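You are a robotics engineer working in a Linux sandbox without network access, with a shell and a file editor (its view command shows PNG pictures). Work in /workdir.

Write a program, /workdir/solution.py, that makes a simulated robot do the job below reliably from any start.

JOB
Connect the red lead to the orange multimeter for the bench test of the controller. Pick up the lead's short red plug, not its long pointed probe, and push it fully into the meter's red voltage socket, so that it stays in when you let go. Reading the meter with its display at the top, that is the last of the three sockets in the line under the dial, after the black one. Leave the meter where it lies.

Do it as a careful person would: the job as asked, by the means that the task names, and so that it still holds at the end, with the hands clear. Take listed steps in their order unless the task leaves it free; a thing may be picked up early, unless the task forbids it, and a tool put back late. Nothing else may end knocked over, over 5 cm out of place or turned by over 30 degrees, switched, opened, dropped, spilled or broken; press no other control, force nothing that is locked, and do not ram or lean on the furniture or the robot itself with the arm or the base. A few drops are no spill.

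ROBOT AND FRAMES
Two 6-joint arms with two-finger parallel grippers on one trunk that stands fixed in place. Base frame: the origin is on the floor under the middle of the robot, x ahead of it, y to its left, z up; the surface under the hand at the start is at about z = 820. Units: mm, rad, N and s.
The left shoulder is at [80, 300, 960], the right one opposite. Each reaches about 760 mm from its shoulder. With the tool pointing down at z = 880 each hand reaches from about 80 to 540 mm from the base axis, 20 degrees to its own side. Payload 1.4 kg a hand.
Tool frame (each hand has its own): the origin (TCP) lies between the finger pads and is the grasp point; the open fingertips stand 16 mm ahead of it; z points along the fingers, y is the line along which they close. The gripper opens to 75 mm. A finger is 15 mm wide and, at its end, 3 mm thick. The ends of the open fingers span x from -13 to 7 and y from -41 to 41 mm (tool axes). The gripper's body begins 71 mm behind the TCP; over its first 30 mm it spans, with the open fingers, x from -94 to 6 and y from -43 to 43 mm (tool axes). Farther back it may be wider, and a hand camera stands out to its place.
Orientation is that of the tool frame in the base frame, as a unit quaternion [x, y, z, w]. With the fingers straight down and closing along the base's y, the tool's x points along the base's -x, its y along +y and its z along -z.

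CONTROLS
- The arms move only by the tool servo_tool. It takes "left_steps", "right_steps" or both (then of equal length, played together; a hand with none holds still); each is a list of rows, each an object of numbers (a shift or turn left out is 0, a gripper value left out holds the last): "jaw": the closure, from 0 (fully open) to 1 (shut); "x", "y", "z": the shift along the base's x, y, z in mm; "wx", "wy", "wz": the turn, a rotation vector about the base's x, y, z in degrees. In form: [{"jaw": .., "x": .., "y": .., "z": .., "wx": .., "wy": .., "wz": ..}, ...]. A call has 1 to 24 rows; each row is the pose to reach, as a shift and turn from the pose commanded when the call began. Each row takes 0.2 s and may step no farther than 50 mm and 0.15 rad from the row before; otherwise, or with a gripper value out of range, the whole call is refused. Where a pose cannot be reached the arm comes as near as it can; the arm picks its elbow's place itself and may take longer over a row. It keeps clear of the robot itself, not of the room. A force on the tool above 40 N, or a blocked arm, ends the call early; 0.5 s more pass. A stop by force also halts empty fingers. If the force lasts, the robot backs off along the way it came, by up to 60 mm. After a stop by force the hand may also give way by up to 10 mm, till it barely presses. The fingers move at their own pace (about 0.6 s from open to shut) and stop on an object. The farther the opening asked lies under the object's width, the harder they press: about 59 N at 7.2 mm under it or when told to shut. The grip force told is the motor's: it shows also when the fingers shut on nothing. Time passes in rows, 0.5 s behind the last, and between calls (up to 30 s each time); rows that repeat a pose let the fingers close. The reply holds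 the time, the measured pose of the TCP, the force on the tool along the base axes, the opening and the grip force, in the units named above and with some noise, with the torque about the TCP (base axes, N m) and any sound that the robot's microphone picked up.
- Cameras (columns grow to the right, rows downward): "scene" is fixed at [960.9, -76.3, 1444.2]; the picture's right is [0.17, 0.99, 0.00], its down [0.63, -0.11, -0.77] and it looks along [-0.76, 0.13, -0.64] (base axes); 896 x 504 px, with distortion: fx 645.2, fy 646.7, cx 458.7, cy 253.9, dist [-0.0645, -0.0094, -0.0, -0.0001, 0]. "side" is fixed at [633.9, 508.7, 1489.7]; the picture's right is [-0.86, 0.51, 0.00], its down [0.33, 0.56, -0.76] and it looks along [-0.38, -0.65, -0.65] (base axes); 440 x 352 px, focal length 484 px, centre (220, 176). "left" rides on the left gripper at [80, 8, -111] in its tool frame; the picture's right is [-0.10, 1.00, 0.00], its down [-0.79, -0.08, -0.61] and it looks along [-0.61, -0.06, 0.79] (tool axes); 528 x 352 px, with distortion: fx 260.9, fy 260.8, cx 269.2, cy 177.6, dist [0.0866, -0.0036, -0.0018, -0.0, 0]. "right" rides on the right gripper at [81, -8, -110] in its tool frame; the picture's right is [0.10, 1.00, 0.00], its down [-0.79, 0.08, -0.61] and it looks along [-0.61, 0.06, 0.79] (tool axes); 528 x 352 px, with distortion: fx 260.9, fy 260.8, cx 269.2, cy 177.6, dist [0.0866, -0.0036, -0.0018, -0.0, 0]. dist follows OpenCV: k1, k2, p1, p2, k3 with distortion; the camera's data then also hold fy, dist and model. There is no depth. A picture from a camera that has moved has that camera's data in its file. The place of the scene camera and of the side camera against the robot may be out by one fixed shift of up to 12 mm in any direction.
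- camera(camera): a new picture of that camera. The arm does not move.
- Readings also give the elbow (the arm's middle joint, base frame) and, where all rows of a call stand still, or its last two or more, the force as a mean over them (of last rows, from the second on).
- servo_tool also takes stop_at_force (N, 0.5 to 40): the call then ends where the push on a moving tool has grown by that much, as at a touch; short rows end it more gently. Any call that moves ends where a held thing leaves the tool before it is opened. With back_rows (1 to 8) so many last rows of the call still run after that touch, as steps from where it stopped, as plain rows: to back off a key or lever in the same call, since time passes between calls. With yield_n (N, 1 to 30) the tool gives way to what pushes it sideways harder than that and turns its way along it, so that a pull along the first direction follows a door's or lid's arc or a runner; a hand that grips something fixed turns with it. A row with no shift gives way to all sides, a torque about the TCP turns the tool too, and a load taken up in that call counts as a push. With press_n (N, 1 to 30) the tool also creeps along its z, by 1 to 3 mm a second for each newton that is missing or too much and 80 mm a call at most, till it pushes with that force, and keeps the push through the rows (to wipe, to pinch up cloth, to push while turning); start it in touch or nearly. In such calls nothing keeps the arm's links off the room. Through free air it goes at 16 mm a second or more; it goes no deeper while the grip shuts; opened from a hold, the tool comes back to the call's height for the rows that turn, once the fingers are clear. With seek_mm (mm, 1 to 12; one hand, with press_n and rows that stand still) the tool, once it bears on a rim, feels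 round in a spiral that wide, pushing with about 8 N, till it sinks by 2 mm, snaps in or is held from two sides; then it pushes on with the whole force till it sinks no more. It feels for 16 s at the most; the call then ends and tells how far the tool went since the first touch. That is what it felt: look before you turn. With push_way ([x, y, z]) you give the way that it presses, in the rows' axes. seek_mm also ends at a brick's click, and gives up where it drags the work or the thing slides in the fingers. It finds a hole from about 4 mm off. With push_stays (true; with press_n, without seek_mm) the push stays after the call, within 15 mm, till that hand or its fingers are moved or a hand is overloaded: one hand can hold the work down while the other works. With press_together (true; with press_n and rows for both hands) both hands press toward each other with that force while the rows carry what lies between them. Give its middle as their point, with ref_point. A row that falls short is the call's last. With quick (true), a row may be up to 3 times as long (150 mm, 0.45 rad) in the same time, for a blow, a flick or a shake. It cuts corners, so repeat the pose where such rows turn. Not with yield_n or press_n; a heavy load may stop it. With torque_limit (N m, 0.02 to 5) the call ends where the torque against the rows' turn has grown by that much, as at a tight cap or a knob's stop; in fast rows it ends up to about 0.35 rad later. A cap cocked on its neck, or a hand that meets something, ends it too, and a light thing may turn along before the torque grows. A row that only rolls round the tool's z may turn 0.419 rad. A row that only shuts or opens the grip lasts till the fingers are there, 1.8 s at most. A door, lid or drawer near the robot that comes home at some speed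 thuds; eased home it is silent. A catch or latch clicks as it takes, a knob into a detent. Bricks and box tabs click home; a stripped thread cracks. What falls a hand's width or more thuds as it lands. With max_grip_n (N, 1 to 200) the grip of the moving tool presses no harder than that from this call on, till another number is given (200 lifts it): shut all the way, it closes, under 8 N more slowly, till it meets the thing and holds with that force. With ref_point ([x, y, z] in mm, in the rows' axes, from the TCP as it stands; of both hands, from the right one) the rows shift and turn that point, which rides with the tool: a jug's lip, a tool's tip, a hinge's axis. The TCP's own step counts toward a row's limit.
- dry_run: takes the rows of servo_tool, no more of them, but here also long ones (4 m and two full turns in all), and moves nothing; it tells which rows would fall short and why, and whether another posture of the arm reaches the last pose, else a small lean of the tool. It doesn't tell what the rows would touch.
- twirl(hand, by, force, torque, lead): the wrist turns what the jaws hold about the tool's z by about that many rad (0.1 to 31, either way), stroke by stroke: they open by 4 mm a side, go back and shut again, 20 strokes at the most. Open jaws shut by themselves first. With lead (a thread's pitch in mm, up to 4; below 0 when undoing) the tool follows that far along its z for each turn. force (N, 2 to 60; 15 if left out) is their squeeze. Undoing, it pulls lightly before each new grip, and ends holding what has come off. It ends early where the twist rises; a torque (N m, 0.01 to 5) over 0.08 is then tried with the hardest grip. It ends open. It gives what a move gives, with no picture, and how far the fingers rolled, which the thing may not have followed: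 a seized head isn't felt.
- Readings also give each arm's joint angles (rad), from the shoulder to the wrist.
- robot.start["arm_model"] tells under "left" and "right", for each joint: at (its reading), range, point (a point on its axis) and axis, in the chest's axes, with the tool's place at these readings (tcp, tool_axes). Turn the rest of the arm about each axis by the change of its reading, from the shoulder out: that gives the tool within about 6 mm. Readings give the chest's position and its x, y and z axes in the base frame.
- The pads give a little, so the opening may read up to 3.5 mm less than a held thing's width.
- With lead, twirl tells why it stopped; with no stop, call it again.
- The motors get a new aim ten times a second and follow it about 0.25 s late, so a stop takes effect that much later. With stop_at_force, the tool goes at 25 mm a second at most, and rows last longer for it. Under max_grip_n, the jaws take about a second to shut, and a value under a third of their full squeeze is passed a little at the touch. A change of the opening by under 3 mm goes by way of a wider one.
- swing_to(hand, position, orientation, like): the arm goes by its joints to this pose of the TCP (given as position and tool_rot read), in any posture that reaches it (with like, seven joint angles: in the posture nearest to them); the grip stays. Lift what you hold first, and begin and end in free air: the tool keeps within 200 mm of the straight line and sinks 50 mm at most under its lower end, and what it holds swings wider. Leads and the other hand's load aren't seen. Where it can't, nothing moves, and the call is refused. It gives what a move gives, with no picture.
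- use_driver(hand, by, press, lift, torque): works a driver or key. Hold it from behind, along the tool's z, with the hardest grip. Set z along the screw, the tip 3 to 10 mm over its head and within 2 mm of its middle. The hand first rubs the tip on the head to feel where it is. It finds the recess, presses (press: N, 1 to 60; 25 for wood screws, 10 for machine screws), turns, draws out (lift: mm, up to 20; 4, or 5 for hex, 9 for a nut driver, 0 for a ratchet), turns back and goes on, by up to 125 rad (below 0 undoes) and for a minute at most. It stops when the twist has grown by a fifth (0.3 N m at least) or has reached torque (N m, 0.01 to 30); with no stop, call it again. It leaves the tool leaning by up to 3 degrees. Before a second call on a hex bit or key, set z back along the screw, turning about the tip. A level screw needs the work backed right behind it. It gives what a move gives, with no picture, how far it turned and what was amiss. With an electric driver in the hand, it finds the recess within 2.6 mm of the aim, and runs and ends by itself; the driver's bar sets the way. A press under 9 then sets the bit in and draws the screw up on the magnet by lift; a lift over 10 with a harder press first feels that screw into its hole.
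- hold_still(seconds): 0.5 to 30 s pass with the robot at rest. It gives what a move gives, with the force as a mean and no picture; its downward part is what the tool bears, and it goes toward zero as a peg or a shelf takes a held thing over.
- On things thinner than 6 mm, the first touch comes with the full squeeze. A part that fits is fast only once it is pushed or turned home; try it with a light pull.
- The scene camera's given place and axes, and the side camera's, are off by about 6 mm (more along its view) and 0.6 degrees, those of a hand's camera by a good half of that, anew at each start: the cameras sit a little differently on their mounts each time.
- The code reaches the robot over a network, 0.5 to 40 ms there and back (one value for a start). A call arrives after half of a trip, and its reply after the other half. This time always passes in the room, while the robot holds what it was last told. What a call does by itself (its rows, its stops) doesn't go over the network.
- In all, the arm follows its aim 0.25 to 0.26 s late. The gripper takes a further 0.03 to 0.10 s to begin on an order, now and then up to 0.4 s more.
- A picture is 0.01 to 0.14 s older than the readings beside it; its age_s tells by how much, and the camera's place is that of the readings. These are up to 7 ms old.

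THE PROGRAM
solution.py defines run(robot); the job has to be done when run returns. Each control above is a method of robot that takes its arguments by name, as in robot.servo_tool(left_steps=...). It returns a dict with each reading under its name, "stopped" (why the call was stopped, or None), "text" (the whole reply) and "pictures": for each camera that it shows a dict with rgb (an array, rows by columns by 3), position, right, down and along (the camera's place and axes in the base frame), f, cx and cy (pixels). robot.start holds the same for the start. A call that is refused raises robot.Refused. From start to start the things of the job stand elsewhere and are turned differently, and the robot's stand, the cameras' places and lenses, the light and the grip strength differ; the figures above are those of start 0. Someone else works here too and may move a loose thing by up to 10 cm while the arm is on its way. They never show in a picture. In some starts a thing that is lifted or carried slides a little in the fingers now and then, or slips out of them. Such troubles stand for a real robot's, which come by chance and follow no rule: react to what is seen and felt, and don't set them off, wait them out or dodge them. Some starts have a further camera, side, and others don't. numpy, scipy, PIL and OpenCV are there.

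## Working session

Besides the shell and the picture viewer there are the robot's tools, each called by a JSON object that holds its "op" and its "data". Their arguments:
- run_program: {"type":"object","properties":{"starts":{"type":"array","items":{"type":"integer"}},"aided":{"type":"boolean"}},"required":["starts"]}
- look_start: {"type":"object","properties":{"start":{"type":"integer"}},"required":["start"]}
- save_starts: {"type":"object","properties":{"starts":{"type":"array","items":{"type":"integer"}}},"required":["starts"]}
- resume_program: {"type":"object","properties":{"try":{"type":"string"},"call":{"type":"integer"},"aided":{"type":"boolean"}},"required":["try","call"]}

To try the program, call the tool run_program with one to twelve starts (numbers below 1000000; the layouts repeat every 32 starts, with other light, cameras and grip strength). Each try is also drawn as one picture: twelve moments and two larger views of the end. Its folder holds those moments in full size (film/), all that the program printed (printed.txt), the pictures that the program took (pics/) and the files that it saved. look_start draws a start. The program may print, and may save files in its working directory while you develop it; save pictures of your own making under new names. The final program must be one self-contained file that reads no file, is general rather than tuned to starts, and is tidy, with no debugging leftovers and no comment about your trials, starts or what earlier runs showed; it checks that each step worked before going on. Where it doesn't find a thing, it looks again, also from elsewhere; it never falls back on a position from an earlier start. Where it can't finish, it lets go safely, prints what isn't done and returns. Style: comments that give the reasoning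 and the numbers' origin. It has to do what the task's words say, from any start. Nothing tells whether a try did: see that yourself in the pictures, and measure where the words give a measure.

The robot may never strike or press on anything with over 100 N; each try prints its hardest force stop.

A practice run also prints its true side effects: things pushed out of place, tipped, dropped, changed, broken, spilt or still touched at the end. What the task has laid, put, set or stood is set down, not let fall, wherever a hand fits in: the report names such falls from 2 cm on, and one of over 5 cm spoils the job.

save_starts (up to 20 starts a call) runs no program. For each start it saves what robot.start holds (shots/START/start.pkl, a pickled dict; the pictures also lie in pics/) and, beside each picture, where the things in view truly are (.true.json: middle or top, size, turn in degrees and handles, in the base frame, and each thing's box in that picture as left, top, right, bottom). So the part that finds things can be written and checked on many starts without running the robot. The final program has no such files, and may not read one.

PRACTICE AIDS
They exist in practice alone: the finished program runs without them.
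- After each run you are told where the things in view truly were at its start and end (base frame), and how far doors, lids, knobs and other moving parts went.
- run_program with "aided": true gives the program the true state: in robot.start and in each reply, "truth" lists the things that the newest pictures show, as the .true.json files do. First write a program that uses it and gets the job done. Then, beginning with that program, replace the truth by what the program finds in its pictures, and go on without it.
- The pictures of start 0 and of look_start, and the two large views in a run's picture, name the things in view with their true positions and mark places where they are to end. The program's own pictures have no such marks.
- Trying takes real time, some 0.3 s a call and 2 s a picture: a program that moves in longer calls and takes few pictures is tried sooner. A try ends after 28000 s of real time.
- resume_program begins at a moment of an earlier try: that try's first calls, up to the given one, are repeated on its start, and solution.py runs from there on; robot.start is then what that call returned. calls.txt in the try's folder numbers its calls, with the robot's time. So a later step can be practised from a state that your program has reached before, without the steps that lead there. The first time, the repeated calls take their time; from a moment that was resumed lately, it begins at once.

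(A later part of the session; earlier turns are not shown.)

```bash
cd /workdir; ls; ls src dev; wc -l src/*; cat dev/b.sh dev/sum.sh
```

```text
dev
pics
runs
shots
solution.py
src
start0
dev:
T.pkl
arm2.py
armlib.py
b.sh
cr.py
crop.py
e2.py
e3.py
e4.py
face.py
kin.py
load.py
m.png
m2.png
mont.py
obs.pkl
sheet.py
sheet0.png
sheet1.png
sheet2.png
sheet3.png
sum.sh
t1.py
t10.py
t11.py
t12.py
t13.py
t14.py
t15.py
t16.py
t17.py
t18.py
t19.py
t2.py
t20.py
t21.py
t3.py
t4.py
t5.py
t6.py
t7.py
t8.py
t9.py
texts.py
vis.py

src:
a_geom.py
b_meter.py
c_plug.py
d_arm.py
e_job.py
z_dbg.py
  147 src/a_geom.py
  172 src/b_meter.py
  151 src/c_plug.py
  290 src/d_arm.py
  380 src/e_job.py
   69 src/z_dbg.py
 1209 total
cat /workdir/src/[a-z]_*.py > /workdir/solution.py
for d in /workdir/runs/$1_start*; do echo "== $(basename $d)"; grep -E "PLAN|stopped|TROUBLE|confirm|pushed|Error" $d/dbg.txt | sed -e 's/; the commanded pose.*//' -e "s/'the [a-z]* tool went since the first touch://" -e 's/stopped in row . (.* hand)://' -e "s/'press_n': //" -e "s/'seek_mm': //" -e 's/ and bears again, or is held from two sides//' -e 's/ tips.*//' -e 's/\(confirm 0\...\)[0-9]*/\1/' | cut -c1-200 | tr '\n' '|'; echo; done
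```

```bash
cd /workdir; cat src/e_job.py
```

```text
# ---------------------------------------------------------------- the job

BENCH = np.array([470., 20., TABLE_Z])  # the middle of what the two hands can work on
OPENING = 26                            # 8 mm of room on either side of the plug


def grasp_point(lean):
    """Where the plug's middle is to be, in tool axes.

    The upright plug crosses the 12 mm wide fingertip near its middle, and the tip's lowest
    corner stays 2.5 mm above the body's end, clear of the meter when the plug is home.
    """
    up = np.array([-np.sin(lean), 0, -np.cos(lean)])
    crossing = np.array([4 * np.sin(lean) - .5, 0, TIP_CORNER[2]])
    return crossing + up * (5 - (crossing - TIP_CORNER * [1, 0, 1]) @ up)


def holding_pose(place, heading, lean):
    rot = tool_rot(heading, lean)
    return place - rot @ grasp_point(lean), rot


def least_lean(arm, place, heading):
    """The smallest lean at which the hand can hold the plug at a place and 45 mm above it."""
    outward = turn(UP, arm.chain.bearing(place))[:, 0]
    for lean in np.radians(np.arange(14, 51, 3)):
        spare = np.interp(np.degrees(lean), (25, 45), (20, 3)) * outward
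        if all(arm.reaches(*holding_pose(place + spare + h * UP, heading, lean)) for h in (50, 0)):
            return lean
    return None


def plan_grasp(arm, meter, plug, sightings):
    """(cost, heading, lean) of the best grasp by this arm, or None.

    The plug has to be upright again at the socket, so one lean must reach both places.  Much
    lean makes the camera's view flat and brings the camera close to the table.
    """
    seat = socket_of(meter) + TO_TIP * UP
    needed = least_lean(arm, seat, arm.chain.bearing(seat))
    if needed is None:
        return None
    plans = []
    for swing in np.radians(np.arange(-60, 61, 12)):
        heading = arm.chain.bearing(plug) + swing
        lean = least_lean(arm, plug, heading)
        if lean is None:
            continue
        lean = max(lean, needed)
        p, rot = holding_pose(plug, heading, lean)
        eye = p + rot @ arm.cam_p
        if not arm.reaches(p, rot):
            continue
        sight = np.linspace(plug - 9 * UP, eye, 30)
        hidden = np.any((gap_to_meter(meter, sight) < 3) & (sight[:, 2] < FACE_Z + 3))
        # The fingers' outer corners up to the meter's height, and the camera's housing.
        hand = np.array([[x, y * (OPENING / 2 + thick), z] for y in (-1, 1)
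                         for x, thick, z in ((6, 3, 16), (-7, 3, 16), (6, 12, -12), (-26, 12, -12))])
        low = [q for q in p + hand @ rot.T if q[2] < FACE_Z + 5] + [eye] * int(eye[2] < FACE_Z + 35)
        cramped = 1 - min([8] + [gap_to_meter(meter, q) for q in low]) / 8
        cost = (np.degrees(lean) + 2 * max(0, np.degrees(lean) - 32) + .08 * abs(np.degrees(swing))
                + 40 * hidden + 60 * cramped)
        if sightings:
            cost += 25 * lead_in_the_way(sightings, heading, OPENING)
        plans.append((cost, heading, lean))
    return min(plans, default=None)


class Job:
    def __init__(self, robot):
        self.robot = robot
        self.arms = [Arm(robot, 'left'), Arm(robot, 'right')]
        self.arm = None
        self.fixed = [name for name in ('scene', 'side') if name in robot.start['pictures']]
        self.held = self.held_axis = None                   # the plug in the tool's axes
        self.heading = 0.                                   # the hand's, when it took the plug
        self.lost_at = []                                   # where the hand last had the plug
        self.in_socket = self.snapped = self.end_shows = False
        self.lost_grips = 0

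    def use(self, arm):
        """One arm works at a time; the other waits at its own side."""
        if self.arm not in (None, arm):
            self.arm.park()
        self.arm = arm

    # -- finding things

    def overview(self):
        """Rough places from the fixed cameras: the meter or None, and what may be the plug."""
        meters, plugs = [], []
        for name in self.fixed:
            view = View(self.robot.camera(camera=name)['pictures'][name])
            for guess in search_face(view, BENCH, 270)[:2]:
                fit = fit_face(view, guess)
                if fit is not None and fit[2] > .45:
                    meters.append((fit[2], guess))
                    break
            plugs += [f for f in search_plug(view, BENCH, 300, STANDING_Z) if f[0] > .2]
        plugs = sorted(plugs, key=lambda f: -sum(s for s, p in plugs if np.linalg.norm(p - f[1]) < 30) - f[0])
        return max(meters, key=lambda f: f[0])[1] if meters else None, [p for _, p in plugs]

    def sweep(self):
        """Places to look at, so that the hand camera sees the whole bench."""
        return [BENCH + [x, y, 15] for x, y in ((-50, 0), (-70, -130), (-70, 130), (90, 110), (90, -90))]

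    def find_meter(self, guess):
        arm = self.arm
        for target in ([] if guess is None else [meter_frame(guess)[0]]) + self.sweep():
            view = arm.look_at(target, 260)
            if view is not None and arm.search_meter(view, target, 150):
                if np.linalg.norm(arm.meter[:2] - target[:2]) < 50:
                    return
                view = arm.look_at(meter_frame(arm.meter)[0], 260)
                if view is None or arm.follow_meter(view):
                    return
        raise Trouble('the meter was not found')

    def find_plug(self, guesses):
        """Find the standing plug and see it from two sides; returns the two sightings."""
        arm = self.arm
        for target in guesses[:4] + self.sweep():
            view = arm.look_at(target, 220)
            if view is None:
                continue
            arm.track_meter(view)
            found = search_plug(view, target, 160, STANDING_Z)
            found += [f for f in search_plug(view, target, 160, FACE_Z + TO_TIP)
                      if gap_to_meter(arm.meter, f[1]) == 0]
            for score, place in sorted(found, key=lambda f: -f[0])[:2]:
                if score < .4:
                    break
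                arm.plug, sightings = place, []
                arm.forget(15, (30, 30, .7 if place[2] < FACE_Z else 4))
                for swing in (.5, -.5, 0.):
                    near = arm.look_at(arm.plug, 180, swing)
                    if near is not None:
                        arm.track_meter(near)
                        if arm.track_plug(near):
                            sightings.append((near, arm.plug))
                    if len(sightings) == 2:
                        return sightings
        raise Trouble('the red plug was not found standing on the bench')

    # -- taking the plug

    def prepare(self):
        """Find both things and choose the arm; returns the grasp's heading and lean."""
        meter, plugs = self.overview()
        plugs = self.lost_at + plugs

        def best(meter, plug, sightings):
            plans = [(plan_grasp(arm, meter, plug, sightings), arm) for arm in self.arms]
            plans = [(plan[0] + 4 * (self.arm not in (None, arm)), arm) for plan, arm in plans if plan]
            return min(plans, key=lambda f: f[0])[1] if plans else None

        if self.arm is None:
            self.use((meter is not None and plugs and best(meter, plugs[0], [])) or self.arms[0])
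        elif meter is None:
            meter = self.arm.meter
        self.find_meter(meter)
        sightings = self.find_plug(plugs)
        first = self.arm
        self.use(best(first.meter, first.plug, sightings) or first)
        if self.arm is not first:
            self.find_meter(first.meter)
            sightings += self.find_plug([first.plug])
        plan = plan_grasp(self.arm, self.arm.meter, self.arm.plug, sightings)
        if plan is None:
            raise Trouble('neither hand reaches both the plug and the socket')
        return plan[1:]

    def pick(self, heading, lean):
        arm, point = self.arm, grasp_point(lean)
        arm.jaw = 1 - OPENING / 75
        self.heading, self.lost_at = heading, [arm.plug]
        for height in (50, 30, 16):                         # at 16 the fingertips are just above the plug
            arm.move(*holding_pose(arm.plug + height * UP, heading, lean), 170 if height > 40 else 60)
            view = arm.look()
            arm.track_meter(view)
            if not arm.track_plug(view):
                raise Trouble('the plug is not where it was')
        # The camera judges distance worst, and a grip that is short of the plug loses it.
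        deeper = (0, 4, 8)[self.lost_grips % 3] * tool_rot(heading, lean) @ unit(point - arm.cam_p)
        arm.settle(point, arm.plug + deeper + 15 * UP)
        arm.move(*holding_pose(arm.plug + deeper + UP, heading, lean), 30)
        arm.track_plug(arm.look(), 10)
        arm.settle(point, arm.plug + deeper)
        p, rot = arm.pose()
        self.held = rot.T @ (arm.plug + deeper / 2 - p) * [1, 0, 1]
        self.held_axis = unit(rot.T @ UP * [1, 0, 1])
        place = arm.plug - socket_of(arm.meter)
        self.in_socket = np.linalg.norm(place[:2]) < (10 if self.snapped else 2)
        self.snapped &= self.in_socket
        arm.grip(0)
        self.check_grip()
        slide = self.slide(arm.look())
        self.end_shows = slide is not None and abs(slide) < 3       # else the lead hangs before it

    def holds(self):
        return self.arm.jaw == 1 and 5.5 < self.arm.read('width') < 12  # the pads give up to 3.5 mm on its 9

    def check_grip(self):
        if not self.holds():
            self.lost_grips += 1
            raise Trouble(f'the fingers read {self.arm.read("width")} mm, so they do not hold the plug')

    def slide(self, view):
        arm = self.arm
        return plug_slide(view, (self.held - arm.cam_p) @ arm.cam_rot, self.held_axis @ arm.cam_rot)

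    def see_held(self, view):
        """Check that the plug is still in the fingers, and follow its sliding."""
        self.check_grip()
        slide = self.slide(view) if self.end_shows else None
        if slide is not None and abs(slide) < 8:            # any farther and it would be out of the fingers
            self.held = self.held - slide * self.held_axis

    # -- plugging in

    def tip(self):
        return self.held - TO_TIP * self.held_axis

    def upright(self, heading):
        """The tool's rotation at which the held plug stands upright."""
        return tool_rot(heading, np.arctan2(-self.held_axis[0], -self.held_axis[2]))

    def bring_tip(self, place, heading, speed):
        rot = self.upright(heading)
        self.arm.move(place - rot @ self.tip(), rot, speed)

    def carry(self):
        """Bring the pin to 14 mm over the socket, following the meter if it has been moved."""
        arm = self.arm
        arm.rise()
        self.see_held(arm.look())
        heights = [30, 14]
        for _ in range(12):
            socket = socket_of(arm.meter)
            self.bring_tip(socket + heights[0] * UP, arm.chain.bearing(socket), 120 if heights[0] > 20 else 50)
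            view = arm.look()
            self.see_held(view)
            if not arm.follow_meter(view):
                self.find_meter(arm.meter)
            elif np.linalg.norm(socket_of(arm.meter) - socket) < 12:
                heights.pop(0)
                if not heights:
                    return
                continue
            arm.rise()
            heights = [30, 14]
        raise Trouble('the meter does not stay in one place')

    def land(self):
        """Lower the pin into the socket's mouth, steering it all the way, till it bears lightly."""
        arm = self.arm
        socket = socket_of(arm.meter)
        self.bring_tip(socket + 8 * UP, arm.chain.bearing(socket), 40)
        for height in (5, 3):
            arm.settle(self.tip(), socket_of(arm.meter) + height * UP)
            if not arm.track_meter(arm.look()):
                raise Trouble('the meter is not where it was')
            self.check_grip()
        arm.settle(self.tip(), socket_of(arm.meter) + 2.5 * UP, 4)
        lowest = []
        while len(lowest) < 12:
            error = arm.miss(self.tip(), socket_of(arm.meter))
            lowest.append(-error[2])
            # The tip's height is known to 2 mm; within that, it bears when it stops sinking.
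            if lowest[-1] < -3 or len(lowest) > 5 and lowest[-1] < 2 and lowest[-4] - lowest[-1] < .6:
                break
            arm.nudge(np.r_[np.clip(.7 * error[:2], -2, 2), -1.2])
            _p('    land', arm.robot.n, arm.read('ft_force'), self.tipinfo())

    def tipinfo(self):
        s = socket_of(self.arm.meter)
        return -turn(UP, -self.arm.chain.bearing(s)) @ self.arm.miss(self.tip(), s)

    def push(self, force):
        """Push; returns where the pin's tip then is from the socket's mouth."""
        arm = self.arm
        arm.heard = ''
        arm.push(self.tip(), force)
        self.snapped |= 'snap' in arm.heard
        self.in_socket = self.snapped
        arm.track_meter(arm.look())
        tip = -arm.miss(self.tip(), socket_of(arm.meter))
        _p('pushed', self.snapped, self.tipinfo())
        self.in_socket |= np.linalg.norm(tip[:2]) < 3.5 and tip[2] < -3.5   # home is 6 mm down
        return tip

    def insert(self):
        """Push the plug in, which takes up to some 16 N.

        The camera tells well on which line of sight the pin is, but only to 2.5 mm how far along.
        A miss tells more: the pin then rests on the face, and not within 1.5 mm of the socket's middle.
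        """
        arm = self.arm
        farther = np.arange(-10, 10.1, .25)
        belief = 1 / (1 + (farther / 4) ** 2) ** 2
        for _ in range(5):
            if not self.in_socket:
                self.carry()
                self.land()
            tip = self.push(20)
            if self.in_socket:
                if not self.snapped:
                    self.push(30)
                return
            self.check_grip()
            sight = unit(self.tip() - arm.cam_p)
            tips = tip + farther[:, None] * (arm.pose()[1] @ sight)
            belief *= .05 + np.exp(-.5 * (tips[:, 2] + .3) ** 2)
            belief *= np.where(np.linalg.norm(tips[:, :2], axis=1) < 1.5, .15, 1)
            best = farther[np.convolve(belief, np.hanning(15), 'same').argmax()]
            _p('pushed farther', best)
            self.held, farther = self.held + best * sight, farther - best
        raise Trouble('the pin did not find the socket')

    def confirm(self):
        """The plug must show at its seat, on its own.  Merely set on the socket, it is 5 mm higher."""
        arm = self.arm
        for swing in (None, .6, -.6):
            view = arm.look() if swing is None else arm.look_at(socket_of(arm.meter), 200, swing)
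            if view is None or not arm.follow_meter(view):
                continue
            seat = view.local(socket_of(arm.meter) + SEATED * UP)
            centre, _, score, _ = fit_plug(view, seat, view.rot[2], (1, .1))
            _p('confirm', score, centre - seat)
            if score > .4 and np.linalg.norm(centre - seat) < (3 if self.snapped else 2):
                return
        raise Trouble('the plug does not show at its seat in the socket')

    # -- letting go

    def set_down(self):
        """Stand the plug on the table, as near as may be to where it was taken."""
        arm = self.arm
        for radius in range(0, 140, 20):
            for angle in np.radians(np.arange(0, 360, 30)):
                place = np.r_[arm.plug[:2], TABLE_Z] + radius * turn(UP, angle)[:, 0]
                rot = self.upright(self.heading)
                if gap_to_meter(arm.meter, place) > 25 and all(
                        arm.reaches(place + h * UP - rot @ self.tip(), rot) for h in (0, 45)):
                    arm.rise()
                    for height, speed in ((45, 120), (10, 60), (0, 30)):
                        self.bring_tip(place + height * UP, self.heading, speed)
                    return

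    def let_go(self):
        """Leave the hand empty and clear, without dropping the plug or pulling at the meter."""
        arm = self.arm
        try:
            if self.holds() and not self.in_socket:
                self.set_down()
        finally:
            if arm.jaw == 1:
                self.lost_at = [np.r_[arm.pose()[0][:2], STANDING_Z]]
                arm.grip(OPENING)
            arm.rise()


def run(robot):
    job = Job(robot)
    for attempt in range(6):
        try:
            job.pick(*job.prepare())
            job.insert()
            job.let_go()
            job.confirm()
            job.arm.park()
            print('The red plug is home in the V socket.')
            return
        except (Trouble, robot.Refused) as trouble:
            print(f'Attempt {attempt + 1}: {trouble}.')
        try:
            job.let_go()
        except (Trouble, robot.Refused) as trouble:
            print(f'While letting go: {trouble}.')
    print('NOT DONE: the red plug is not known to be home in the V socket.')
```

```bash
cd /workdir; cat src/d_arm.py; cat src/z_dbg.py
```

```text
# ---------------------------------------------------------------- the arm

# A joint stops about this far short of its command (rad), from the shoulder to the wrist.
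FRICTION = np.array([4, 12, 5, 5, 4, 5]) * 1e-3
STIFFNESS = np.array([80, 80, 80, 10, 10, 10]) * 1e3    # N mm/rad, from the joints' lag under load
TIP_CORNER = np.array([5.5, 1.7, 16.])  # a fingertip as its camera sees it: tool axes, y from the pad
TIP_SHAPE = np.array([(-2, 0), (-3.3, 2), (-3.8, 4), (-5.9, 16), (-5.9, 30), (25, 30), (2, 0)])  # px
CLEAR_Z = FACE_Z + 55                   # at this height the TCP passes over all on the table


def find_fingertips(view, guesses):
    """Pixels of the two dark fingertips near the guesses, or None."""
    grey = blur(view.rgb[..., 0], .5)
    c, s = unit(guesses[1] - guesses[0])
    tips = []
    for mirror, guess in zip((-1, 1), guesses):
        shape = (TIP_SHAPE * [mirror, 1]) @ np.array([[c, s], [-s, c]]) + [16, 7]
        pattern = np.ones((25 * 8, 33 * 8), np.float32)
        cv2.fillPoly(pattern, [np.round(shape * 8 + 3.5).astype(np.int32)], 0)
        pattern = blur(cv2.resize(pattern, None, fx=1 / 8, fy=1 / 8, interpolation=cv2.INTER_AREA), .8)
        u0, v0 = np.round(guess).astype(int) - [16 + 22, 7 + 22]
        match = cv2.matchTemplate(grey[v0:v0 + 25 + 44, u0:u0 + 33 + 44], pattern, cv2.TM_CCOEFF_NORMED)
        v, u = np.array(np.unravel_index(match[1:-1, 1:-1].argmax(), (43, 43))) + 1
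        if match[v, u] < .9:
            return None
        between = [.5 * (a - c_) / min(a - 2 * b + c_, -1e-9)
                   for a, b, c_ in (match[v, u - 1:u + 2], match[v - 1:v + 2, u])]
        tips.append(np.array([u0 + u + 16, v0 + v + 7]) + between)
    return np.array(tips)


class Arm:
    """One arm, with a Kalman filter for what its readings don't tell.

    The filter's state is: the joints' offsets (0-5), the camera's shift and turn on its mount
    (6-11), the meter's x, y and yaw (12-14) and the place of the plug on the table (15-17).
    """

    def __init__(self, robot, side):
        self.robot, self.side, self.reply = robot, side, robot.start
        self.chain = Chain(robot.start, side)
        view = View(robot.start['pictures'][side])
        p, rot = self.read_pose()
        self.cam_p, self.cam_rot = rot.T @ (view.p - p), rot.T @ view.rot
        self.offsets, self.meter, self.plug = np.zeros(6), np.zeros(3), np.zeros(3)
        self.cov = np.diag(np.r_[[.03] * 6, 3, 3, 7, [.008] * 3, [1] * 6] ** 2)
        self.command = self.q_seen = self.joints()
        self.rest = p + 80 * UP, rot
        self.jaw, self.heard, self.tip_looks = 0., '', 0
        self.see_fingers(view)

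    # -- readings

    def read(self, name):
        return self.reply[f'{self.side}_{name}']

    def read_pose(self):
        return np.array(self.read('position'), float), Rotation.from_quat(self.read('tool_rot')).as_matrix()

    def joints(self):
        """The joint readings, which are rounded, refined by the finer reading of the TCP."""
        q = np.array(self.read('joint angles'))[self.chain.joints]
        p, _, jac = self.chain.forward(q)
        jac = jac[:3] / .1
        return q + np.linalg.solve(jac.T @ jac + np.eye(6) / .0005 ** 2, jac.T @ (self.read_pose()[0] - p) / .1)

    def pose(self):
        """Where the tool truly is, by the best knowledge."""
        return self.chain.forward(self.joints() + self.offsets)[:2]

    # -- looking

    def look(self):
        view = View(self.robot.camera(camera=self.side)['pictures'][self.side])
        # The offsets drift as the joints move: by their play at first, then with the posture.
        q = self.joints()
        moved, self.q_seen = np.abs(q - self.q_seen), q
        drift = np.minimum(moved, [.004, .002, .002, .002, .002, .002]) + .004 * moved + .0003
        self.cov[:6, :6] += np.diag(drift ** 2)
        if self.tip_looks < 3 and self.jaw == 0:
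            self.see_fingers(view)
        return self.place(view)

    def place(self, view):
        p, rot = self.pose()
        view.p, view.rot = p + rot @ self.cam_p, rot @ self.cam_rot
        return view

    def correct(self, view, jac, error, noise):
        gain = self.cov @ jac.T @ np.linalg.inv(jac @ self.cov @ jac.T + noise)
        x = gain @ error
        self.cov = (np.eye(18) - gain @ jac) @ self.cov
        self.offsets, self.meter, self.plug = self.offsets + x[:6], self.meter + x[12:15], self.plug + x[15:]
        self.cam_p, self.cam_rot = self.cam_p + self.cam_rot @ x[6:9], self.cam_rot @ from_rotvec(x[9:12])
        self.place(view)

    def forget(self, first, spread):
        """Start three states of the filter afresh."""
        part = slice(first, first + 3)
        self.cov[part], self.cov[:, part] = 0, 0
        self.cov[part, part] = np.diag(np.square(spread))

    def point_jacobian(self, view, point):
        """How a fixed point and fixed axes shift and turn in the camera's axes with the state."""
        p, _, arm = self.chain.forward(self.joints() + self.offsets)
        jac = np.zeros((6, 18))
        jac[:3, :6] = -view.rot.T @ (arm[:3] - skew(point - p) @ arm[3:])
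        jac[3:, :6] = -view.rot.T @ arm[3:]
        jac[:3, 6:12] = np.c_[-np.eye(3), skew(view.local(point))]
        jac[3:, 9:12] = -np.eye(3)
        return jac

    def see_fingers(self, view):
        """The fingertips in the picture tell how the camera sits on the hand."""
        corner = TIP_CORNER + [0, self.read('width') / 2, 0]
        local = (np.array([corner * [1, -1, 1], corner]) - self.cam_p) @ self.cam_rot
        tips = find_fingertips(view, view.pixel(local))
        if tips is None:
            return
        jac = np.zeros((4, 18))
        for k, (x, y, z) in enumerate(local):
            lens = view.f[0] / z * np.array([[1, 0, -x / z], [0, 1, -y / z]])
            jac[2 * k:2 * k + 2, 6:12] = lens @ np.c_[-np.eye(3), skew(local[k])]
        self.correct(view, jac, (tips - view.pixel(local)).ravel(), np.eye(4) * .5 ** 2)
        self.tip_looks += 1

    def use_face(self, view, fit):
        """Take a fit of the meter's face into the filter, if it is a good one."""
        if fit is None or fit[2] < .45 or fit[3][2, 2] > 3 ** 2:
            return False
        t, rot, _, noise = fit
        origin, axes = meter_frame(self.meter)
        jac = self.point_jacobian(view, origin)
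        jac[:3, 12:14], jac[3:, 14] = view.rot.T[:, :2], view.rot[2]
        error = np.r_[t - view.local(origin), rotvec(rot @ (view.rot.T @ axes).T)]
        noise = noise + np.diag(np.repeat([.1, .001], 3) ** 2)
        if error @ np.linalg.solve(jac @ self.cov @ jac.T + noise, error) > 40:     # it has been shifted
            self.forget(12, (10, 10, .2))
        self.correct(view, jac, error, noise)
        return True

    def track_meter(self, view):
        return self.use_face(view, fit_face(view, self.meter))

    def search_meter(self, view, middle, reach):
        for guess in search_face(view, middle, reach):
            fit = fit_face(view, guess)
            if fit is not None and fit[2] > .55 and fit[3][2, 2] < 3 ** 2:
                self.meter = guess
                self.forget(12, (100, 100, 1))
                return self.use_face(view, fit)
        return False

    def follow_meter(self, view):
        """Find the meter where it was, or as far off as someone may have moved it."""
        return self.track_meter(view) or self.search_meter(view, self.meter, 130)

    def track_plug(self, view, reach=20):
        """Find the standing plug near where it is expected, and take that into the filter."""
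        found = search_plug(view, self.plug, reach, self.plug[2])
        if not found:
            return False
        guess = unit(view.local(found[0][1])) * np.linalg.norm(view.local(self.plug))
        centre, _, score, noise = fit_plug(view, guess, view.rot[2], (.03 * guess[2], .1))
        if score < .45:
            return False
        jac = self.point_jacobian(view, self.plug)[:3]
        jac[:, 15:] = view.rot.T
        error = centre - view.local(self.plug)
        noise = noise + .2 ** 2 * np.eye(3) + .06 ** 2 * np.outer(centre, centre)
        if error @ np.linalg.solve(jac @ self.cov @ jac.T + noise, error) > 25:     # it has been shifted
            self.forget(15, (10, 10, 1))
        self.correct(view, jac, error, noise)
        return True

    # -- moving

    def play(self, path):
        """Send joint commands as rows of the tool servo; returns why they ended early, or None."""
        for first in range(0, len(path), 24):
            p0, rot0, _ = self.chain.forward(self.command)
            rows = []
            for q in path[first:first + 24]:
                p, rot, _ = self.chain.forward(q)
                values = np.r_[p - p0, np.degrees(rotvec(rot @ rot0.T)), self.jaw]
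                rows.append(dict(zip(('x', 'y', 'z', 'wx', 'wy', 'wz', 'jaw'), map(float, values))))
            self.reply = self.robot.servo_tool(**{f'{self.side}_steps': rows})
            self.command = q
            lines = self.reply['text'].splitlines()
            self.heard += ''.join(line for line in lines if line.startswith('heard'))
            why = self.reply['stopped'] or next((line for line in lines if 'as far as the arm can' in line), None)
            if why:
                self.command = self.joints()                # the robot's own command restarts there too
                return why
        return None

    def line(self, start, goal, speed):
        """Commands along a straight line of the joints, at `speed` mm/s at the most, and a rest."""
        poses = [self.chain.forward(q) for q in np.linspace(start, goal, 9)]
        rows = 8 * max(max(np.linalg.norm(a[0] - b[0]) / (.2 * speed), np.linalg.norm(rotvec(a[1] @ b[1].T)) / .12)
                       for a, b in zip(poses, poses[1:]))
        return [*np.linspace(start, goal, int(rows) + 2)[1:], goal]

    def reaches(self, p, rot, bend=.25):
        """Whether the pose is in reach with the elbow bent; a straight elbow can't be steered."""
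        q = self.chain.inverse(p, rot, .06)
        return q is not None and q[2] > bend

    def move(self, p, rot, speed=170):
        """Go to a true pose through free air."""
        goal = self.chain.inverse(p, rot)
        if goal is None:
            raise Trouble(f'the {self.side} arm does not reach {np.round(p)}')
        goal = goal - self.offsets
        goal = goal + .85 * FRICTION * np.clip((goal - self.joints()) / .004, -1, 1)
        why = self.play(self.line(self.command, goal, speed))
        if why or np.linalg.norm(self.pose()[0] - p) > 35:
            raise Trouble(f'the {self.side} arm was held up on its way ({why or "it lags behind"})')

    def nudge(self, shift):
        """Shift the TCP by a few mm with the elbow and the wrist alone.

        The shoulder's two joints stick and have play; what the tool turns by this is about a degree.
        """
        step = np.zeros(6)
        step[2:5] = np.linalg.solve(self.chain.forward(self.command)[2][:3, 2:5], shift)
        self.play([self.command + step])

    def miss(self, point, target):
        """From a point of the tool (tool axes) to a target."""
        p, rot = self.pose()
        return target - p - rot @ point

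    def settle(self, point, target, tries=8):
        """Bring a point of the tool onto a target, in steps too small to make the joints jump."""
        for _ in range(tries):
            error = self.miss(point, target)
            if np.linalg.norm(error[:2]) < .5 and abs(error[2]) < .9:
                break
            self.nudge(np.clip(.7 * error, -2, 2))

    def push(self, point, force):
        """Press straight down with a point of the tool that is in touch, and let up again.

        A command that merely lies deeper would make the soft wrist buckle and the point skid.
        So each joint is sent on by what its share of the load will bend it.
        """
        def pressing(load):
            q = self.joints()
            _, rot, jac = self.chain.forward(q + self.offsets)
            return np.clip(q - load * (jac[:3] - skew(rot @ point) @ jac[3:])[2] / STIFFNESS, *self.chain.limits.T)

        self.play(self.line(self.command, pressing(5), 50))
        _p('    push', self.robot.n, self.read('ft_force'), _S['job'].tipinfo(), self.heard)
        # Up and down again in one call: one that ends far from its command counts as blocked.
        hard, light = pressing(force), pressing(5)
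        self.play([*np.linspace(self.command, hard, 13)[1:], *[hard] * 4, *np.linspace(hard, light, 9)[1:]])
        _p('    push', self.robot.n, self.read('ft_force'), _S['job'].tipinfo(), self.heard)
        self.play(self.line(self.command, pressing(0), 100))

    def grip(self, opening):
        self.jaw = 1 - opening / 75
        self.play([self.command] * 4)

    def rise(self, z=CLEAR_Z):
        p, rot = self.pose()
        if p[2] < z - 5:
            lifted = np.r_[p[:2], z]
            while not self.reaches(lifted, rot) and np.linalg.norm(lifted[:2] - p[:2]) < 60:
                lifted = lifted - 5 * turn(UP, self.chain.bearing(p))[:, 0]     # reach shrinks with height
            self.move(lifted, rot, 100)

    def park(self):
        self.rise(CLEAR_Z + 30)                             # a plugged lead arches over the meter
        self.move(*self.rest)

    def look_at(self, target, distance, swing=0.):
        """Take a picture of a place from as steeply above as the arm reaches, or return None."""
        sight = self.cam_p + self.cam_rot @ unit(np.array([0, -.28, 1])) * distance  # clear of the fingers
        for lean in np.radians(np.arange(0, 56, 5)):
            rot = tool_rot(self.chain.bearing(target) + swing, lean)
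            p = target - rot @ sight
            p[2] = max(p[2], CLEAR_Z)
            if self.reaches(p, rot, .6):
                self.rise()
                self.move(p, rot)
                return self.look()
        return None




# ======== development logging (not part of the final program)
import pickle as _pk, traceback as _tb
np.set_printoptions(suppress=True,linewidth=220,precision=1)
_LOG=[]; _F=[]; _S={}
def _p(*a): _F.append(' '.join(str(x) for x in a))
def _truth(r): return {t['name']:t for t in r.get('truth',[])}
class _Robot:
    def __init__(s,r): s.r=r; s.start=r.start; s.Refused=r.Refused; s.n=0
    def camera(s,**k):
        s.n+=1; x=s.r.camera(**k); _S['pic']=x
        if k['camera'] in ('scene','side'): _LOG.append(('fixed',s.n,k['camera'],x))
        return x
    def servo_tool(s,**k):
        s.n+=1; x=s.r.servo_tool(**k); _LOG.append(('go',s.n,k,x))
        h=[l for l in x['text'].splitlines() if ':' not in l or 'heard' in l or 'first touch' in l]
        if x['stopped'] or h or 'press_n' in k: _p(s.n,'SERVO',x['time_s'],{a:b for a,b in k.items() if 'steps' not in a and 'way' not in a},h,x['stopped'])
        return x
    def __getattr__(s,k): return getattr(s.r,k)
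def _wrap(c,name,after):
    f=getattr(c,name)
    def g(self,*a,**k):
        r=f(self,*a,**k); after(self,r,*a,**k); return r
    setattr(c,name,g)
def _rel(a,T):
    "true plug body centre in the arm's frame, through the meter"
    t=T.get('red test lead plug'); m=T.get('multimeter') or _S.get('m')
    if m: _S['m']=m
    if not t or not m: return None
    o,R=meter_frame(a.meter); return o+R@turn(UP,-np.radians(m['yaw']))@(np.array(t['centre'])+[0,0,4]-np.r_[m['centre'][:2],852])
def _look(a,v):
    T=_truth(_S['pic']); j=_S['job']; t=T.get('red test lead plug'); p,R=a.pose()
    _LOG.append(('pic',a.robot.n,a.side,_S['pic'],a.reply,dict(p=v.p,rot=v.rot,pose=(p,R),meter=a.meter,plug=a.plug,cam_p=a.cam_p,cam_rot=a.cam_rot,held=j.held,axis=j.held_axis,off=a.offsets)))
    s=f'{a.robot.n} look {a.side[0]} t={a.reply["time_s"]} tcp {p} w {a.read("width")} F {a.read("ft_force")}'
    if t: s+=f' | true {t["centre"]} tilt {t["tilt"]} yaw {t["yaw"]} rel {_rel(a,T)}'
    if j.held is not None and a.jaw>.9: s+=f' | tip-sock {turn(UP,-a.chain.bearing(p))@(p+R@j.tip()-socket_of(a.meter))} body {p+R@j.held}'
    _p(s)
_wrap(Arm,'look',_look)
_wrap(Arm,'use_face',lambda a,r,v,f:_p('    face',r,f and round(f[2],2),f and round(f[3][2,2]**.5,1),a.meter[:2],round(np.degrees(a.meter[2]),1),'off',np.degrees(a.offsets)) if f else 0)
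_wrap(Arm,'track_plug',lambda a,r,v,*x:_p('    plug',r,a.plug,'last fit',_S.get('fit')))
_wrap(Job,'see_held',lambda j,r,v:_p('    held',j.end_shows,j.held,round(np.degrees(np.arctan2(-j.held_axis[0],-j.held_axis[2])),1)))
_wrap(Job,'overview',lambda j,r:_p('OVERVIEW',r[0],r[1][:4]))
_wrap(Job,'prepare',lambda j,r,*a:_p('PLAN',j.arm.side,np.degrees(r),'bearing',round(np.degrees(j.arm.chain.bearing(j.arm.plug))),'tips',j.arm.tip_looks,j.arm.cam_p))
_wrap(Arm,'settle',lambda a,r,pt,tg,*x:_p('    settle',a.robot.n,turn(UP,-a.chain.bearing(tg))@(a.pose()[0]+a.pose()[1]@pt-tg),a.read('ft_force')))
def _op(name):
    f=getattr(Arm,name)
    def g(a,*x):
        _LOG.append(('op',a.robot.n,a.side,name,[y for y in x if not isinstance(y,View)],a.meter.copy(),a.plug.copy())); return f(a,*x)
    setattr(Arm,name,g)
for _n in ('track_meter','search_meter','track_plug','forget'): _op(_n)
_ri=_Robot.__init__
def _rinit(s,r): _ri(s,r); _LOG.append(('start',0,dict(r.start)))
_Robot.__init__=_rinit
_fit=fit_plug
def fit_plug(v,c,*a,**k):
    r=_fit(v,c,*a,**k); _S['fit']=(round(float(r[2]),2),round(float(np.linalg.norm(r[0])-np.linalg.norm(c)),1)); _S.setdefault('fits',[]).append(_S['fit']); return r
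_ti=Trouble.__init__
def _tinit(s,*a): _ti(s,*a); _p('TROUBLE',*a)
Trouble.__init__=_tinit
_ji=Job.__init__
def _jinit(s,r): _S['job']=s; _ji(s,r)
Job.__init__=_jinit
_run=run
def run(robot):
    try: _run(_Robot(robot))
    except BaseException: _p(_tb.format_exc()); raise
    finally:
        open('dbg.txt','w').write('\n'.join(_F)+'\n'); _pk.dump(_LOG,open('log.pkl','wb'))
```

```bash
cd /workdir; cat src/a_geom.py src/c_plug.py
```

```text
"""Plug the red test lead into the V socket of the orange multimeter.

The meter is found by laying a drawing of its face over the pictures, the plug by the outline
of its red body.  The arm's readings are some millimetres and degrees out, so each picture of
the hand camera also corrects a model of the arm.  Units are mm, rad and N.
"""
import cv2
import numpy as np
from scipy.spatial.transform import Rotation

UP = np.array([0., 0., 1.])
TABLE_Z = 820.                  # given; a few mm of error are taken up by the arm's model


class Trouble(Exception):
    """A step did not work; the text says what was seen or felt."""


# ---------------------------------------------------------------- geometry

def unit(v):
    return v / np.linalg.norm(v, axis=-1, keepdims=True)


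def skew(v):
    return np.array([[0., -v[2], v[1]], [v[2], 0., -v[0]], [-v[1], v[0], 0.]])


def turn(axis, angle):
    k = skew(axis)
    return np.eye(3) + np.sin(angle) * k + (1 - np.cos(angle)) * k @ k


def from_rotvec(w):
    return Rotation.from_rotvec(w).as_matrix()


def rotvec(rot):
    return Rotation.from_matrix(rot).as_rotvec()


def tool_rot(heading, lean):
    """Fingers closing level and pointing down, leaning by `lean` toward the compass `heading`."""
    return turn(UP, heading) @ turn([0, 1, 0], -lean) @ np.diag([-1., 1., -1.])


class Chain:
    """Forward and inverse kinematics of one arm, from the robot's own arm model."""

    def __init__(self, start, side):
        model = start['arm_model'][side]
        chest, origin = np.array(start['chest axes'], float).T, np.array(start['chest position'])
        self.joints = [i for i, a in enumerate(model['axis']) if np.linalg.norm(a) > .5]
        self.home = np.array(model['at'])[self.joints]
        self.limits = np.array(model['range'])[self.joints]
        self.points = np.array(model['point'])[self.joints] @ chest.T + origin
        self.axes = unit(np.array(model['axis'])[self.joints] @ chest.T)
        self.tcp = chest @ model['tcp'] + origin
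        self.rot = Rotation.from_matrix(chest @ np.array(model['tool_axes']).T).as_matrix()

    def forward(self, q):
        """The tool's place and rotation, and their Jacobian."""
        rot, shift, points, axes = np.eye(3), np.zeros(3), [], []
        for axis, point, angle in zip(self.axes, self.points, q - self.home):
            points.append(rot @ point + shift)
            axes.append(rot @ axis)
            step = turn(axis, angle)
            shift, rot = shift + rot @ (point - step @ point), rot @ step
        p, axes = rot @ self.tcp + shift, np.array(axes)
        return p, rot @ self.rot, np.vstack([np.cross(axes, p - points).T, axes.T])

    def inverse(self, p, rot, margin=0.):
        """Joint angles for a pose that keep `margin` from the joints' limits, or None."""
        q = self.home.copy()
        weight = np.array([1, 1, 1, 200, 200, 200])         # a turn counts at a 200 mm lever
        for _ in range(25):
            at, has, jac = self.forward(q)
            error, jac = weight * np.r_[p - at, rotvec(rot @ has.T)], jac * weight[:, None]
            if np.linalg.norm(error) < .02:
                return q
            step = np.linalg.solve(jac.T @ jac + 4 * np.eye(6), jac.T @ error)
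            q = np.clip(q + step * min(1, .4 / np.abs(step).max()),
                        self.limits[:, 0] + margin, self.limits[:, 1] - margin)
        return None

    def bearing(self, p):
        """The compass heading from the shoulder to p."""
        return np.arctan2(p[1] - self.points[0][1], p[0] - self.points[0][0])


def blur(image, sigma):
    return cv2.GaussianBlur(image, (0, 0), sigma)


def sample(image, uv):
    uv = uv.astype(np.float32)
    return cv2.remap(image, uv[..., 0], uv[..., 1], cv2.INTER_LINEAR)


class View:
    """A picture with its camera: place p, axes rot (right, down, along) and lens."""

    def __init__(self, picture):
        self.rgb = picture['rgb'].astype(np.float32)
        self.p = np.array(picture['position'], float)
        axes = np.array([picture['right'], picture['down'], picture['along']], float).T
        self.rot = Rotation.from_matrix(axes).as_matrix()
        self.f = np.array([picture['f'], picture.get('fy', picture['f'])], float)
        self.centre = np.array([picture['cx'], picture['cy']], float)
        self.dist = np.array(picture.get('dist', np.zeros(5)), float)
        self.size = np.array(self.rgb.shape[1::-1])
        # R - 2G + B is near zero for grey, wood and orange alike and large for red plastic.
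        # Its median over the picture is the camera's tint.
        self.light = self.rgb.sum(-1) + 30
        red = self.rgb @ np.array([1, -2, 1], np.float32)
        self.red = red - np.median(red / self.light) * self.light

    def local(self, points):
        return (np.asarray(points, float) - self.p) @ self.rot

    def pixel(self, local):
        depth = np.maximum(local[..., 2], 1e-3)
        x, y = local[..., 0] / depth, local[..., 1] / depth
        r2 = np.minimum(x * x + y * y, 3)                   # the lens model folds back farther out
        k1, k2, p1, p2, k3 = self.dist
        gain = 1 + r2 * (k1 + r2 * (k2 + r2 * k3))
        return np.stack([x * gain + 2 * p1 * x * y + p2 * (r2 + 2 * x * x),
                         y * gain + p1 * (r2 + 2 * y * y) + 2 * p2 * x * y], -1) * self.f + self.centre

    def project(self, points):
        return self.pixel(self.local(points))

    def ray(self, uv):
        """Directions of pixels in the camera's axes, scaled to depth 1."""
        uv = np.asarray(uv, float)
        lens = np.array([[self.f[0], 0, self.centre[0]], [0, self.f[1], self.centre[1]], [0, 0, 1]])
        flat = cv2.undistortPointsIter(uv.reshape(-1, 1, 2), lens, self.dist, None, None, (3, 30, 1e-8))
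        return np.concatenate([flat.reshape(uv.shape), np.ones(uv.shape[:-1] + (1,))], -1)

    def on_level(self, uv, z):
        way = self.ray(uv) @ self.rot.T
        return self.p + way * ((z - self.p[2]) / np.minimum(way[..., 2], -1e-3))[..., None]

    def shows(self, uv, border=0):
        return np.all((uv >= border) & (uv <= self.size - 1 - border), axis=-1)


# ---------------------------------------------------------------- the plug

# The plug is a red cylinder on a metal pin; the lead leaves its side near the top.
BODY_RADIUS, BODY_LENGTH, PIN_LENGTH = 4.55, 13.7, 8.15
TO_TIP = BODY_LENGTH / 2 + PIN_LENGTH   # from the body's middle, which is "the plug's place"
STANDING_Z = TABLE_Z + TO_TIP
SEATED = 8.3                            # the plug's place above the meter's face when it is home


def plug_outline(view, centre, axis):
    """Pixels round the body's outline and their outward normals; centre and axis in camera axes.

    Rows 0-6 are the top end, 7-13 the end with the pin, the rest the two sides.
    """
    sight = unit(centre)
    across = unit(np.cross(axis, sight))
    along = np.cross(sight, across)                         # the axis as it appears
    depthwise = np.cross(axis, across)
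    depthwise = depthwise * np.sign(depthwise @ along + 1e-9)
    arc = np.radians(np.linspace(40, 140, 7))[:, None]
    rim = BODY_LENGTH / 2 * axis + BODY_RADIUS * (np.cos(arc) * across + np.sin(arc) * depthwise)
    rim_normal = unit(np.cos(arc) * (depthwise @ along) * across + np.sin(arc) * along)
    side = np.linspace(-.4, .4, 7)[:, None] * BODY_LENGTH * axis + BODY_RADIUS * across
    side_normal = np.tile(across, (7, 1))
    points = centre + np.vstack([rim, -rim, side, -side])
    uv = view.pixel(points)
    return uv, view.pixel(points + np.vstack([rim_normal, -rim_normal, side_normal, -side_normal])) - uv


def red_edges(view, uv, normals):
    """Where red ends along each normal, in mm from uv, and how surely (0 to 1)."""
    steps = np.arange(-3.5, 3.51, .25)
    line = uv[:, None] + steps[:, None] * normals[:, None]
    red, light = sample(view.red, line), sample(view.light, line)
    # A camera's blur spreads an edge over some 3 pixels.
    k = int(np.clip(round(1.6 / np.linalg.norm(normals, axis=1).mean() / .25), 3, 7))
    drop = red[:, :-2 * k] - red[:, 2 * k:]
    best = (drop * (1 - (steps[k:-k] / 5) ** 2)).argmax(1)
    rows = np.arange(len(uv))
    inside, outside = red[rows, best], red[rows, best + 2 * k]
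    through = red[rows[:, None], best[:, None] + np.arange(2 * k + 1)]
    filled = np.clip((through - outside[:, None]) / np.maximum(inside - outside, 1)[:, None], 0, 1)
    edge = steps[best] + .25 * (filled.sum(1) - .5)
    # Red plastic has R - 2G + B of 0.15 to 0.5 of its brightness, other things under 0.06.
    sure = (np.clip((inside / np.maximum(light[rows, best], 1) - .06) / .06, 0, 1)
            * np.clip(2 - 4 * outside / np.maximum(inside, 1), 0, 1))
    return edge, sure * view.shows(uv, 3)


def fit_plug(view, centre, axis, slack):
    """Fit the body's outline to the picture; centre and axis in camera axes.

    `slack` is how far the guess may be out in depth (mm) and tilt (rad).  Returns centre, axis, a
    score (the share of the outline that is found, if all within it is red) and the centre's covariance.
    """
    sight = unit(centre)
    across = unit(np.cross(axis, sight))
    frame = np.array([across, np.cross(sight, across), sight]).T
    prior = np.array([10, 10, slack[0], slack[1], slack[1]]) ** -2.

    def posed(x):
        return centre + frame @ x[:3], from_rotvec(x[3] * sight + x[4] * across) @ axis

    def outline(x):
        return plug_outline(view, *posed(x))

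    x = np.zeros(5)
    for spread in (2., 1.5, 1., .7, .5):
        uv, normals = outline(x)
        edge, sure = red_edges(view, uv, normals)
        per_px = normals / (normals ** 2).sum(1, keepdims=True)
        jac = np.array([((outline(x + d)[0] - uv) * per_px).sum(1) / .01 for d in .01 * np.eye(5)]).T
        noise = .6 * np.linalg.norm(per_px, axis=1)         # 0.6 px, as neighbours err alike
        weight = sure / (1 + (edge / spread) ** 2) ** 2 / noise ** 2
        weight[:7] *= .1                                    # the top mirrors the room and runs into the lead
        info = jac.T * weight @ jac + np.diag(prior)
        x = x + np.linalg.solve(info, jac.T @ (weight * edge) - prior * x)
    uv, normals = outline(x)
    edge, sure = red_edges(view, uv, normals)
    inner = uv.mean(0) + np.array([.2, .45, .7])[:, None, None] * (uv - uv.mean(0))
    filled = np.clip((sample(view.red, inner) / np.maximum(sample(view.light, inner), 1) - .05) / .06, 0, 1)
    score = np.mean(sure * np.exp(-(edge / .9) ** 2)) * filled.mean() ** 3
    return (*posed(x), score, frame @ np.linalg.inv(info)[:3, :3] @ frame.T)


def red_spots(view, z):
    """Places at height z where the picture is red over a patch as thick as the plug."""
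    share = blur(view.red / view.light, 1.)
    depth = cv2.distanceTransform((share > np.maximum(.08, .45 * cv2.dilate(share, np.ones((7, 7)))))
                                  .astype(np.uint8), cv2.DIST_L2, 5)
    depth = blur(depth, 1.)
    v, u = np.nonzero((depth >= cv2.dilate(depth, np.ones((5, 5)))) & (depth > 1))
    if not len(u):
        return []
    places = view.on_level(np.c_[u, v], z)
    radius = depth[v, u] * view.local(places)[:, 2] / view.f[0]
    return places[(radius > 2.4) & (radius < 8)]


def search_plug(view, middle, reach, z):
    """(score, place) of all that looks like the plug, upright at height z, best first."""
    found = []
    for place in red_spots(view, z):
        if np.linalg.norm((place - middle)[:2]) < reach:
            guess = view.local(place)
            centre, _, score, _ = fit_plug(view, guess, view.rot[2], (.03 * guess[2], .1))
            found.append((score, view.on_level(view.pixel(centre), z)))
    distinct = []
    for score, place in sorted(found, key=lambda f: -f[0]):
        if all(np.linalg.norm(place - p) > 8 for _, p in distinct):
            distinct.append((score, place))
    return distinct


def plug_slide(view, centre, axis):
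    """How far a pinched plug has slid toward its pin (mm), or None; centre and axis in camera axes.

    The fingers hide its sides and its top mirrors the room.  The step from the red body to the
    bare pin shows the same against any background.
    """
    across = unit(np.cross(axis, centre))
    rim = centre - BODY_LENGTH / 2 * axis + BODY_RADIUS * np.cross(axis, across)    # nearest the camera
    steps = np.arange(-18, 15, .25)
    uv = view.pixel(rim - steps[:, None, None] * axis + np.array([-.8, 0, .8])[:, None] * across)
    red, light = sample(view.red, uv).mean(1), sample(view.light, uv).mean(1)
    share = red / light
    for k in range(32, len(steps) - 12):                    # the first end that has 8 mm of body before it
        body = np.median(share[k - 32:k - 4])
        if body > .12 and share[k] < body / 2 and share[k + 4:k + 12].mean() < body / 3:
            break
    else:
        return None
    inside, outside = red[k - 12:k - 6].mean(), red[k + 6:k + 12].mean()
    return steps[k - 8] + .25 * (np.clip((red[k - 8:k + 9] - outside) / max(inside - outside, 1), 0, 1).sum() - .5)


def lead_in_the_way(sightings, heading, opening):
    """How much (0 to 1) of the lead stands where open fingers with that heading come down.

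    A point beside the plug's top belongs to the lead only if every picture is red there;
    loops that lie on the table fall elsewhere in each.  Sightings are (view, plug's place).
    """
    x, y, z = np.meshgrid(np.arange(-9, 9.1, 1.5), opening / 2 + np.array([-3., 0, 3]), [0., 2, 4, 6])
    grid = np.stack([np.r_[x, x], np.r_[y, -y], np.r_[z, z]], -1).reshape(-1, 3) @ turn(UP, heading).T
    red = np.ones(len(grid))
    for view, place in sightings:
        uv = view.project(place + grid)[None]
        red = np.minimum(red, np.clip((sample(view.red / view.light, uv)[0] - .05) / .06, 0, 1))
    return min(1., red.sum() / 8)       # a lead that crosses the space fills some 8 points
```

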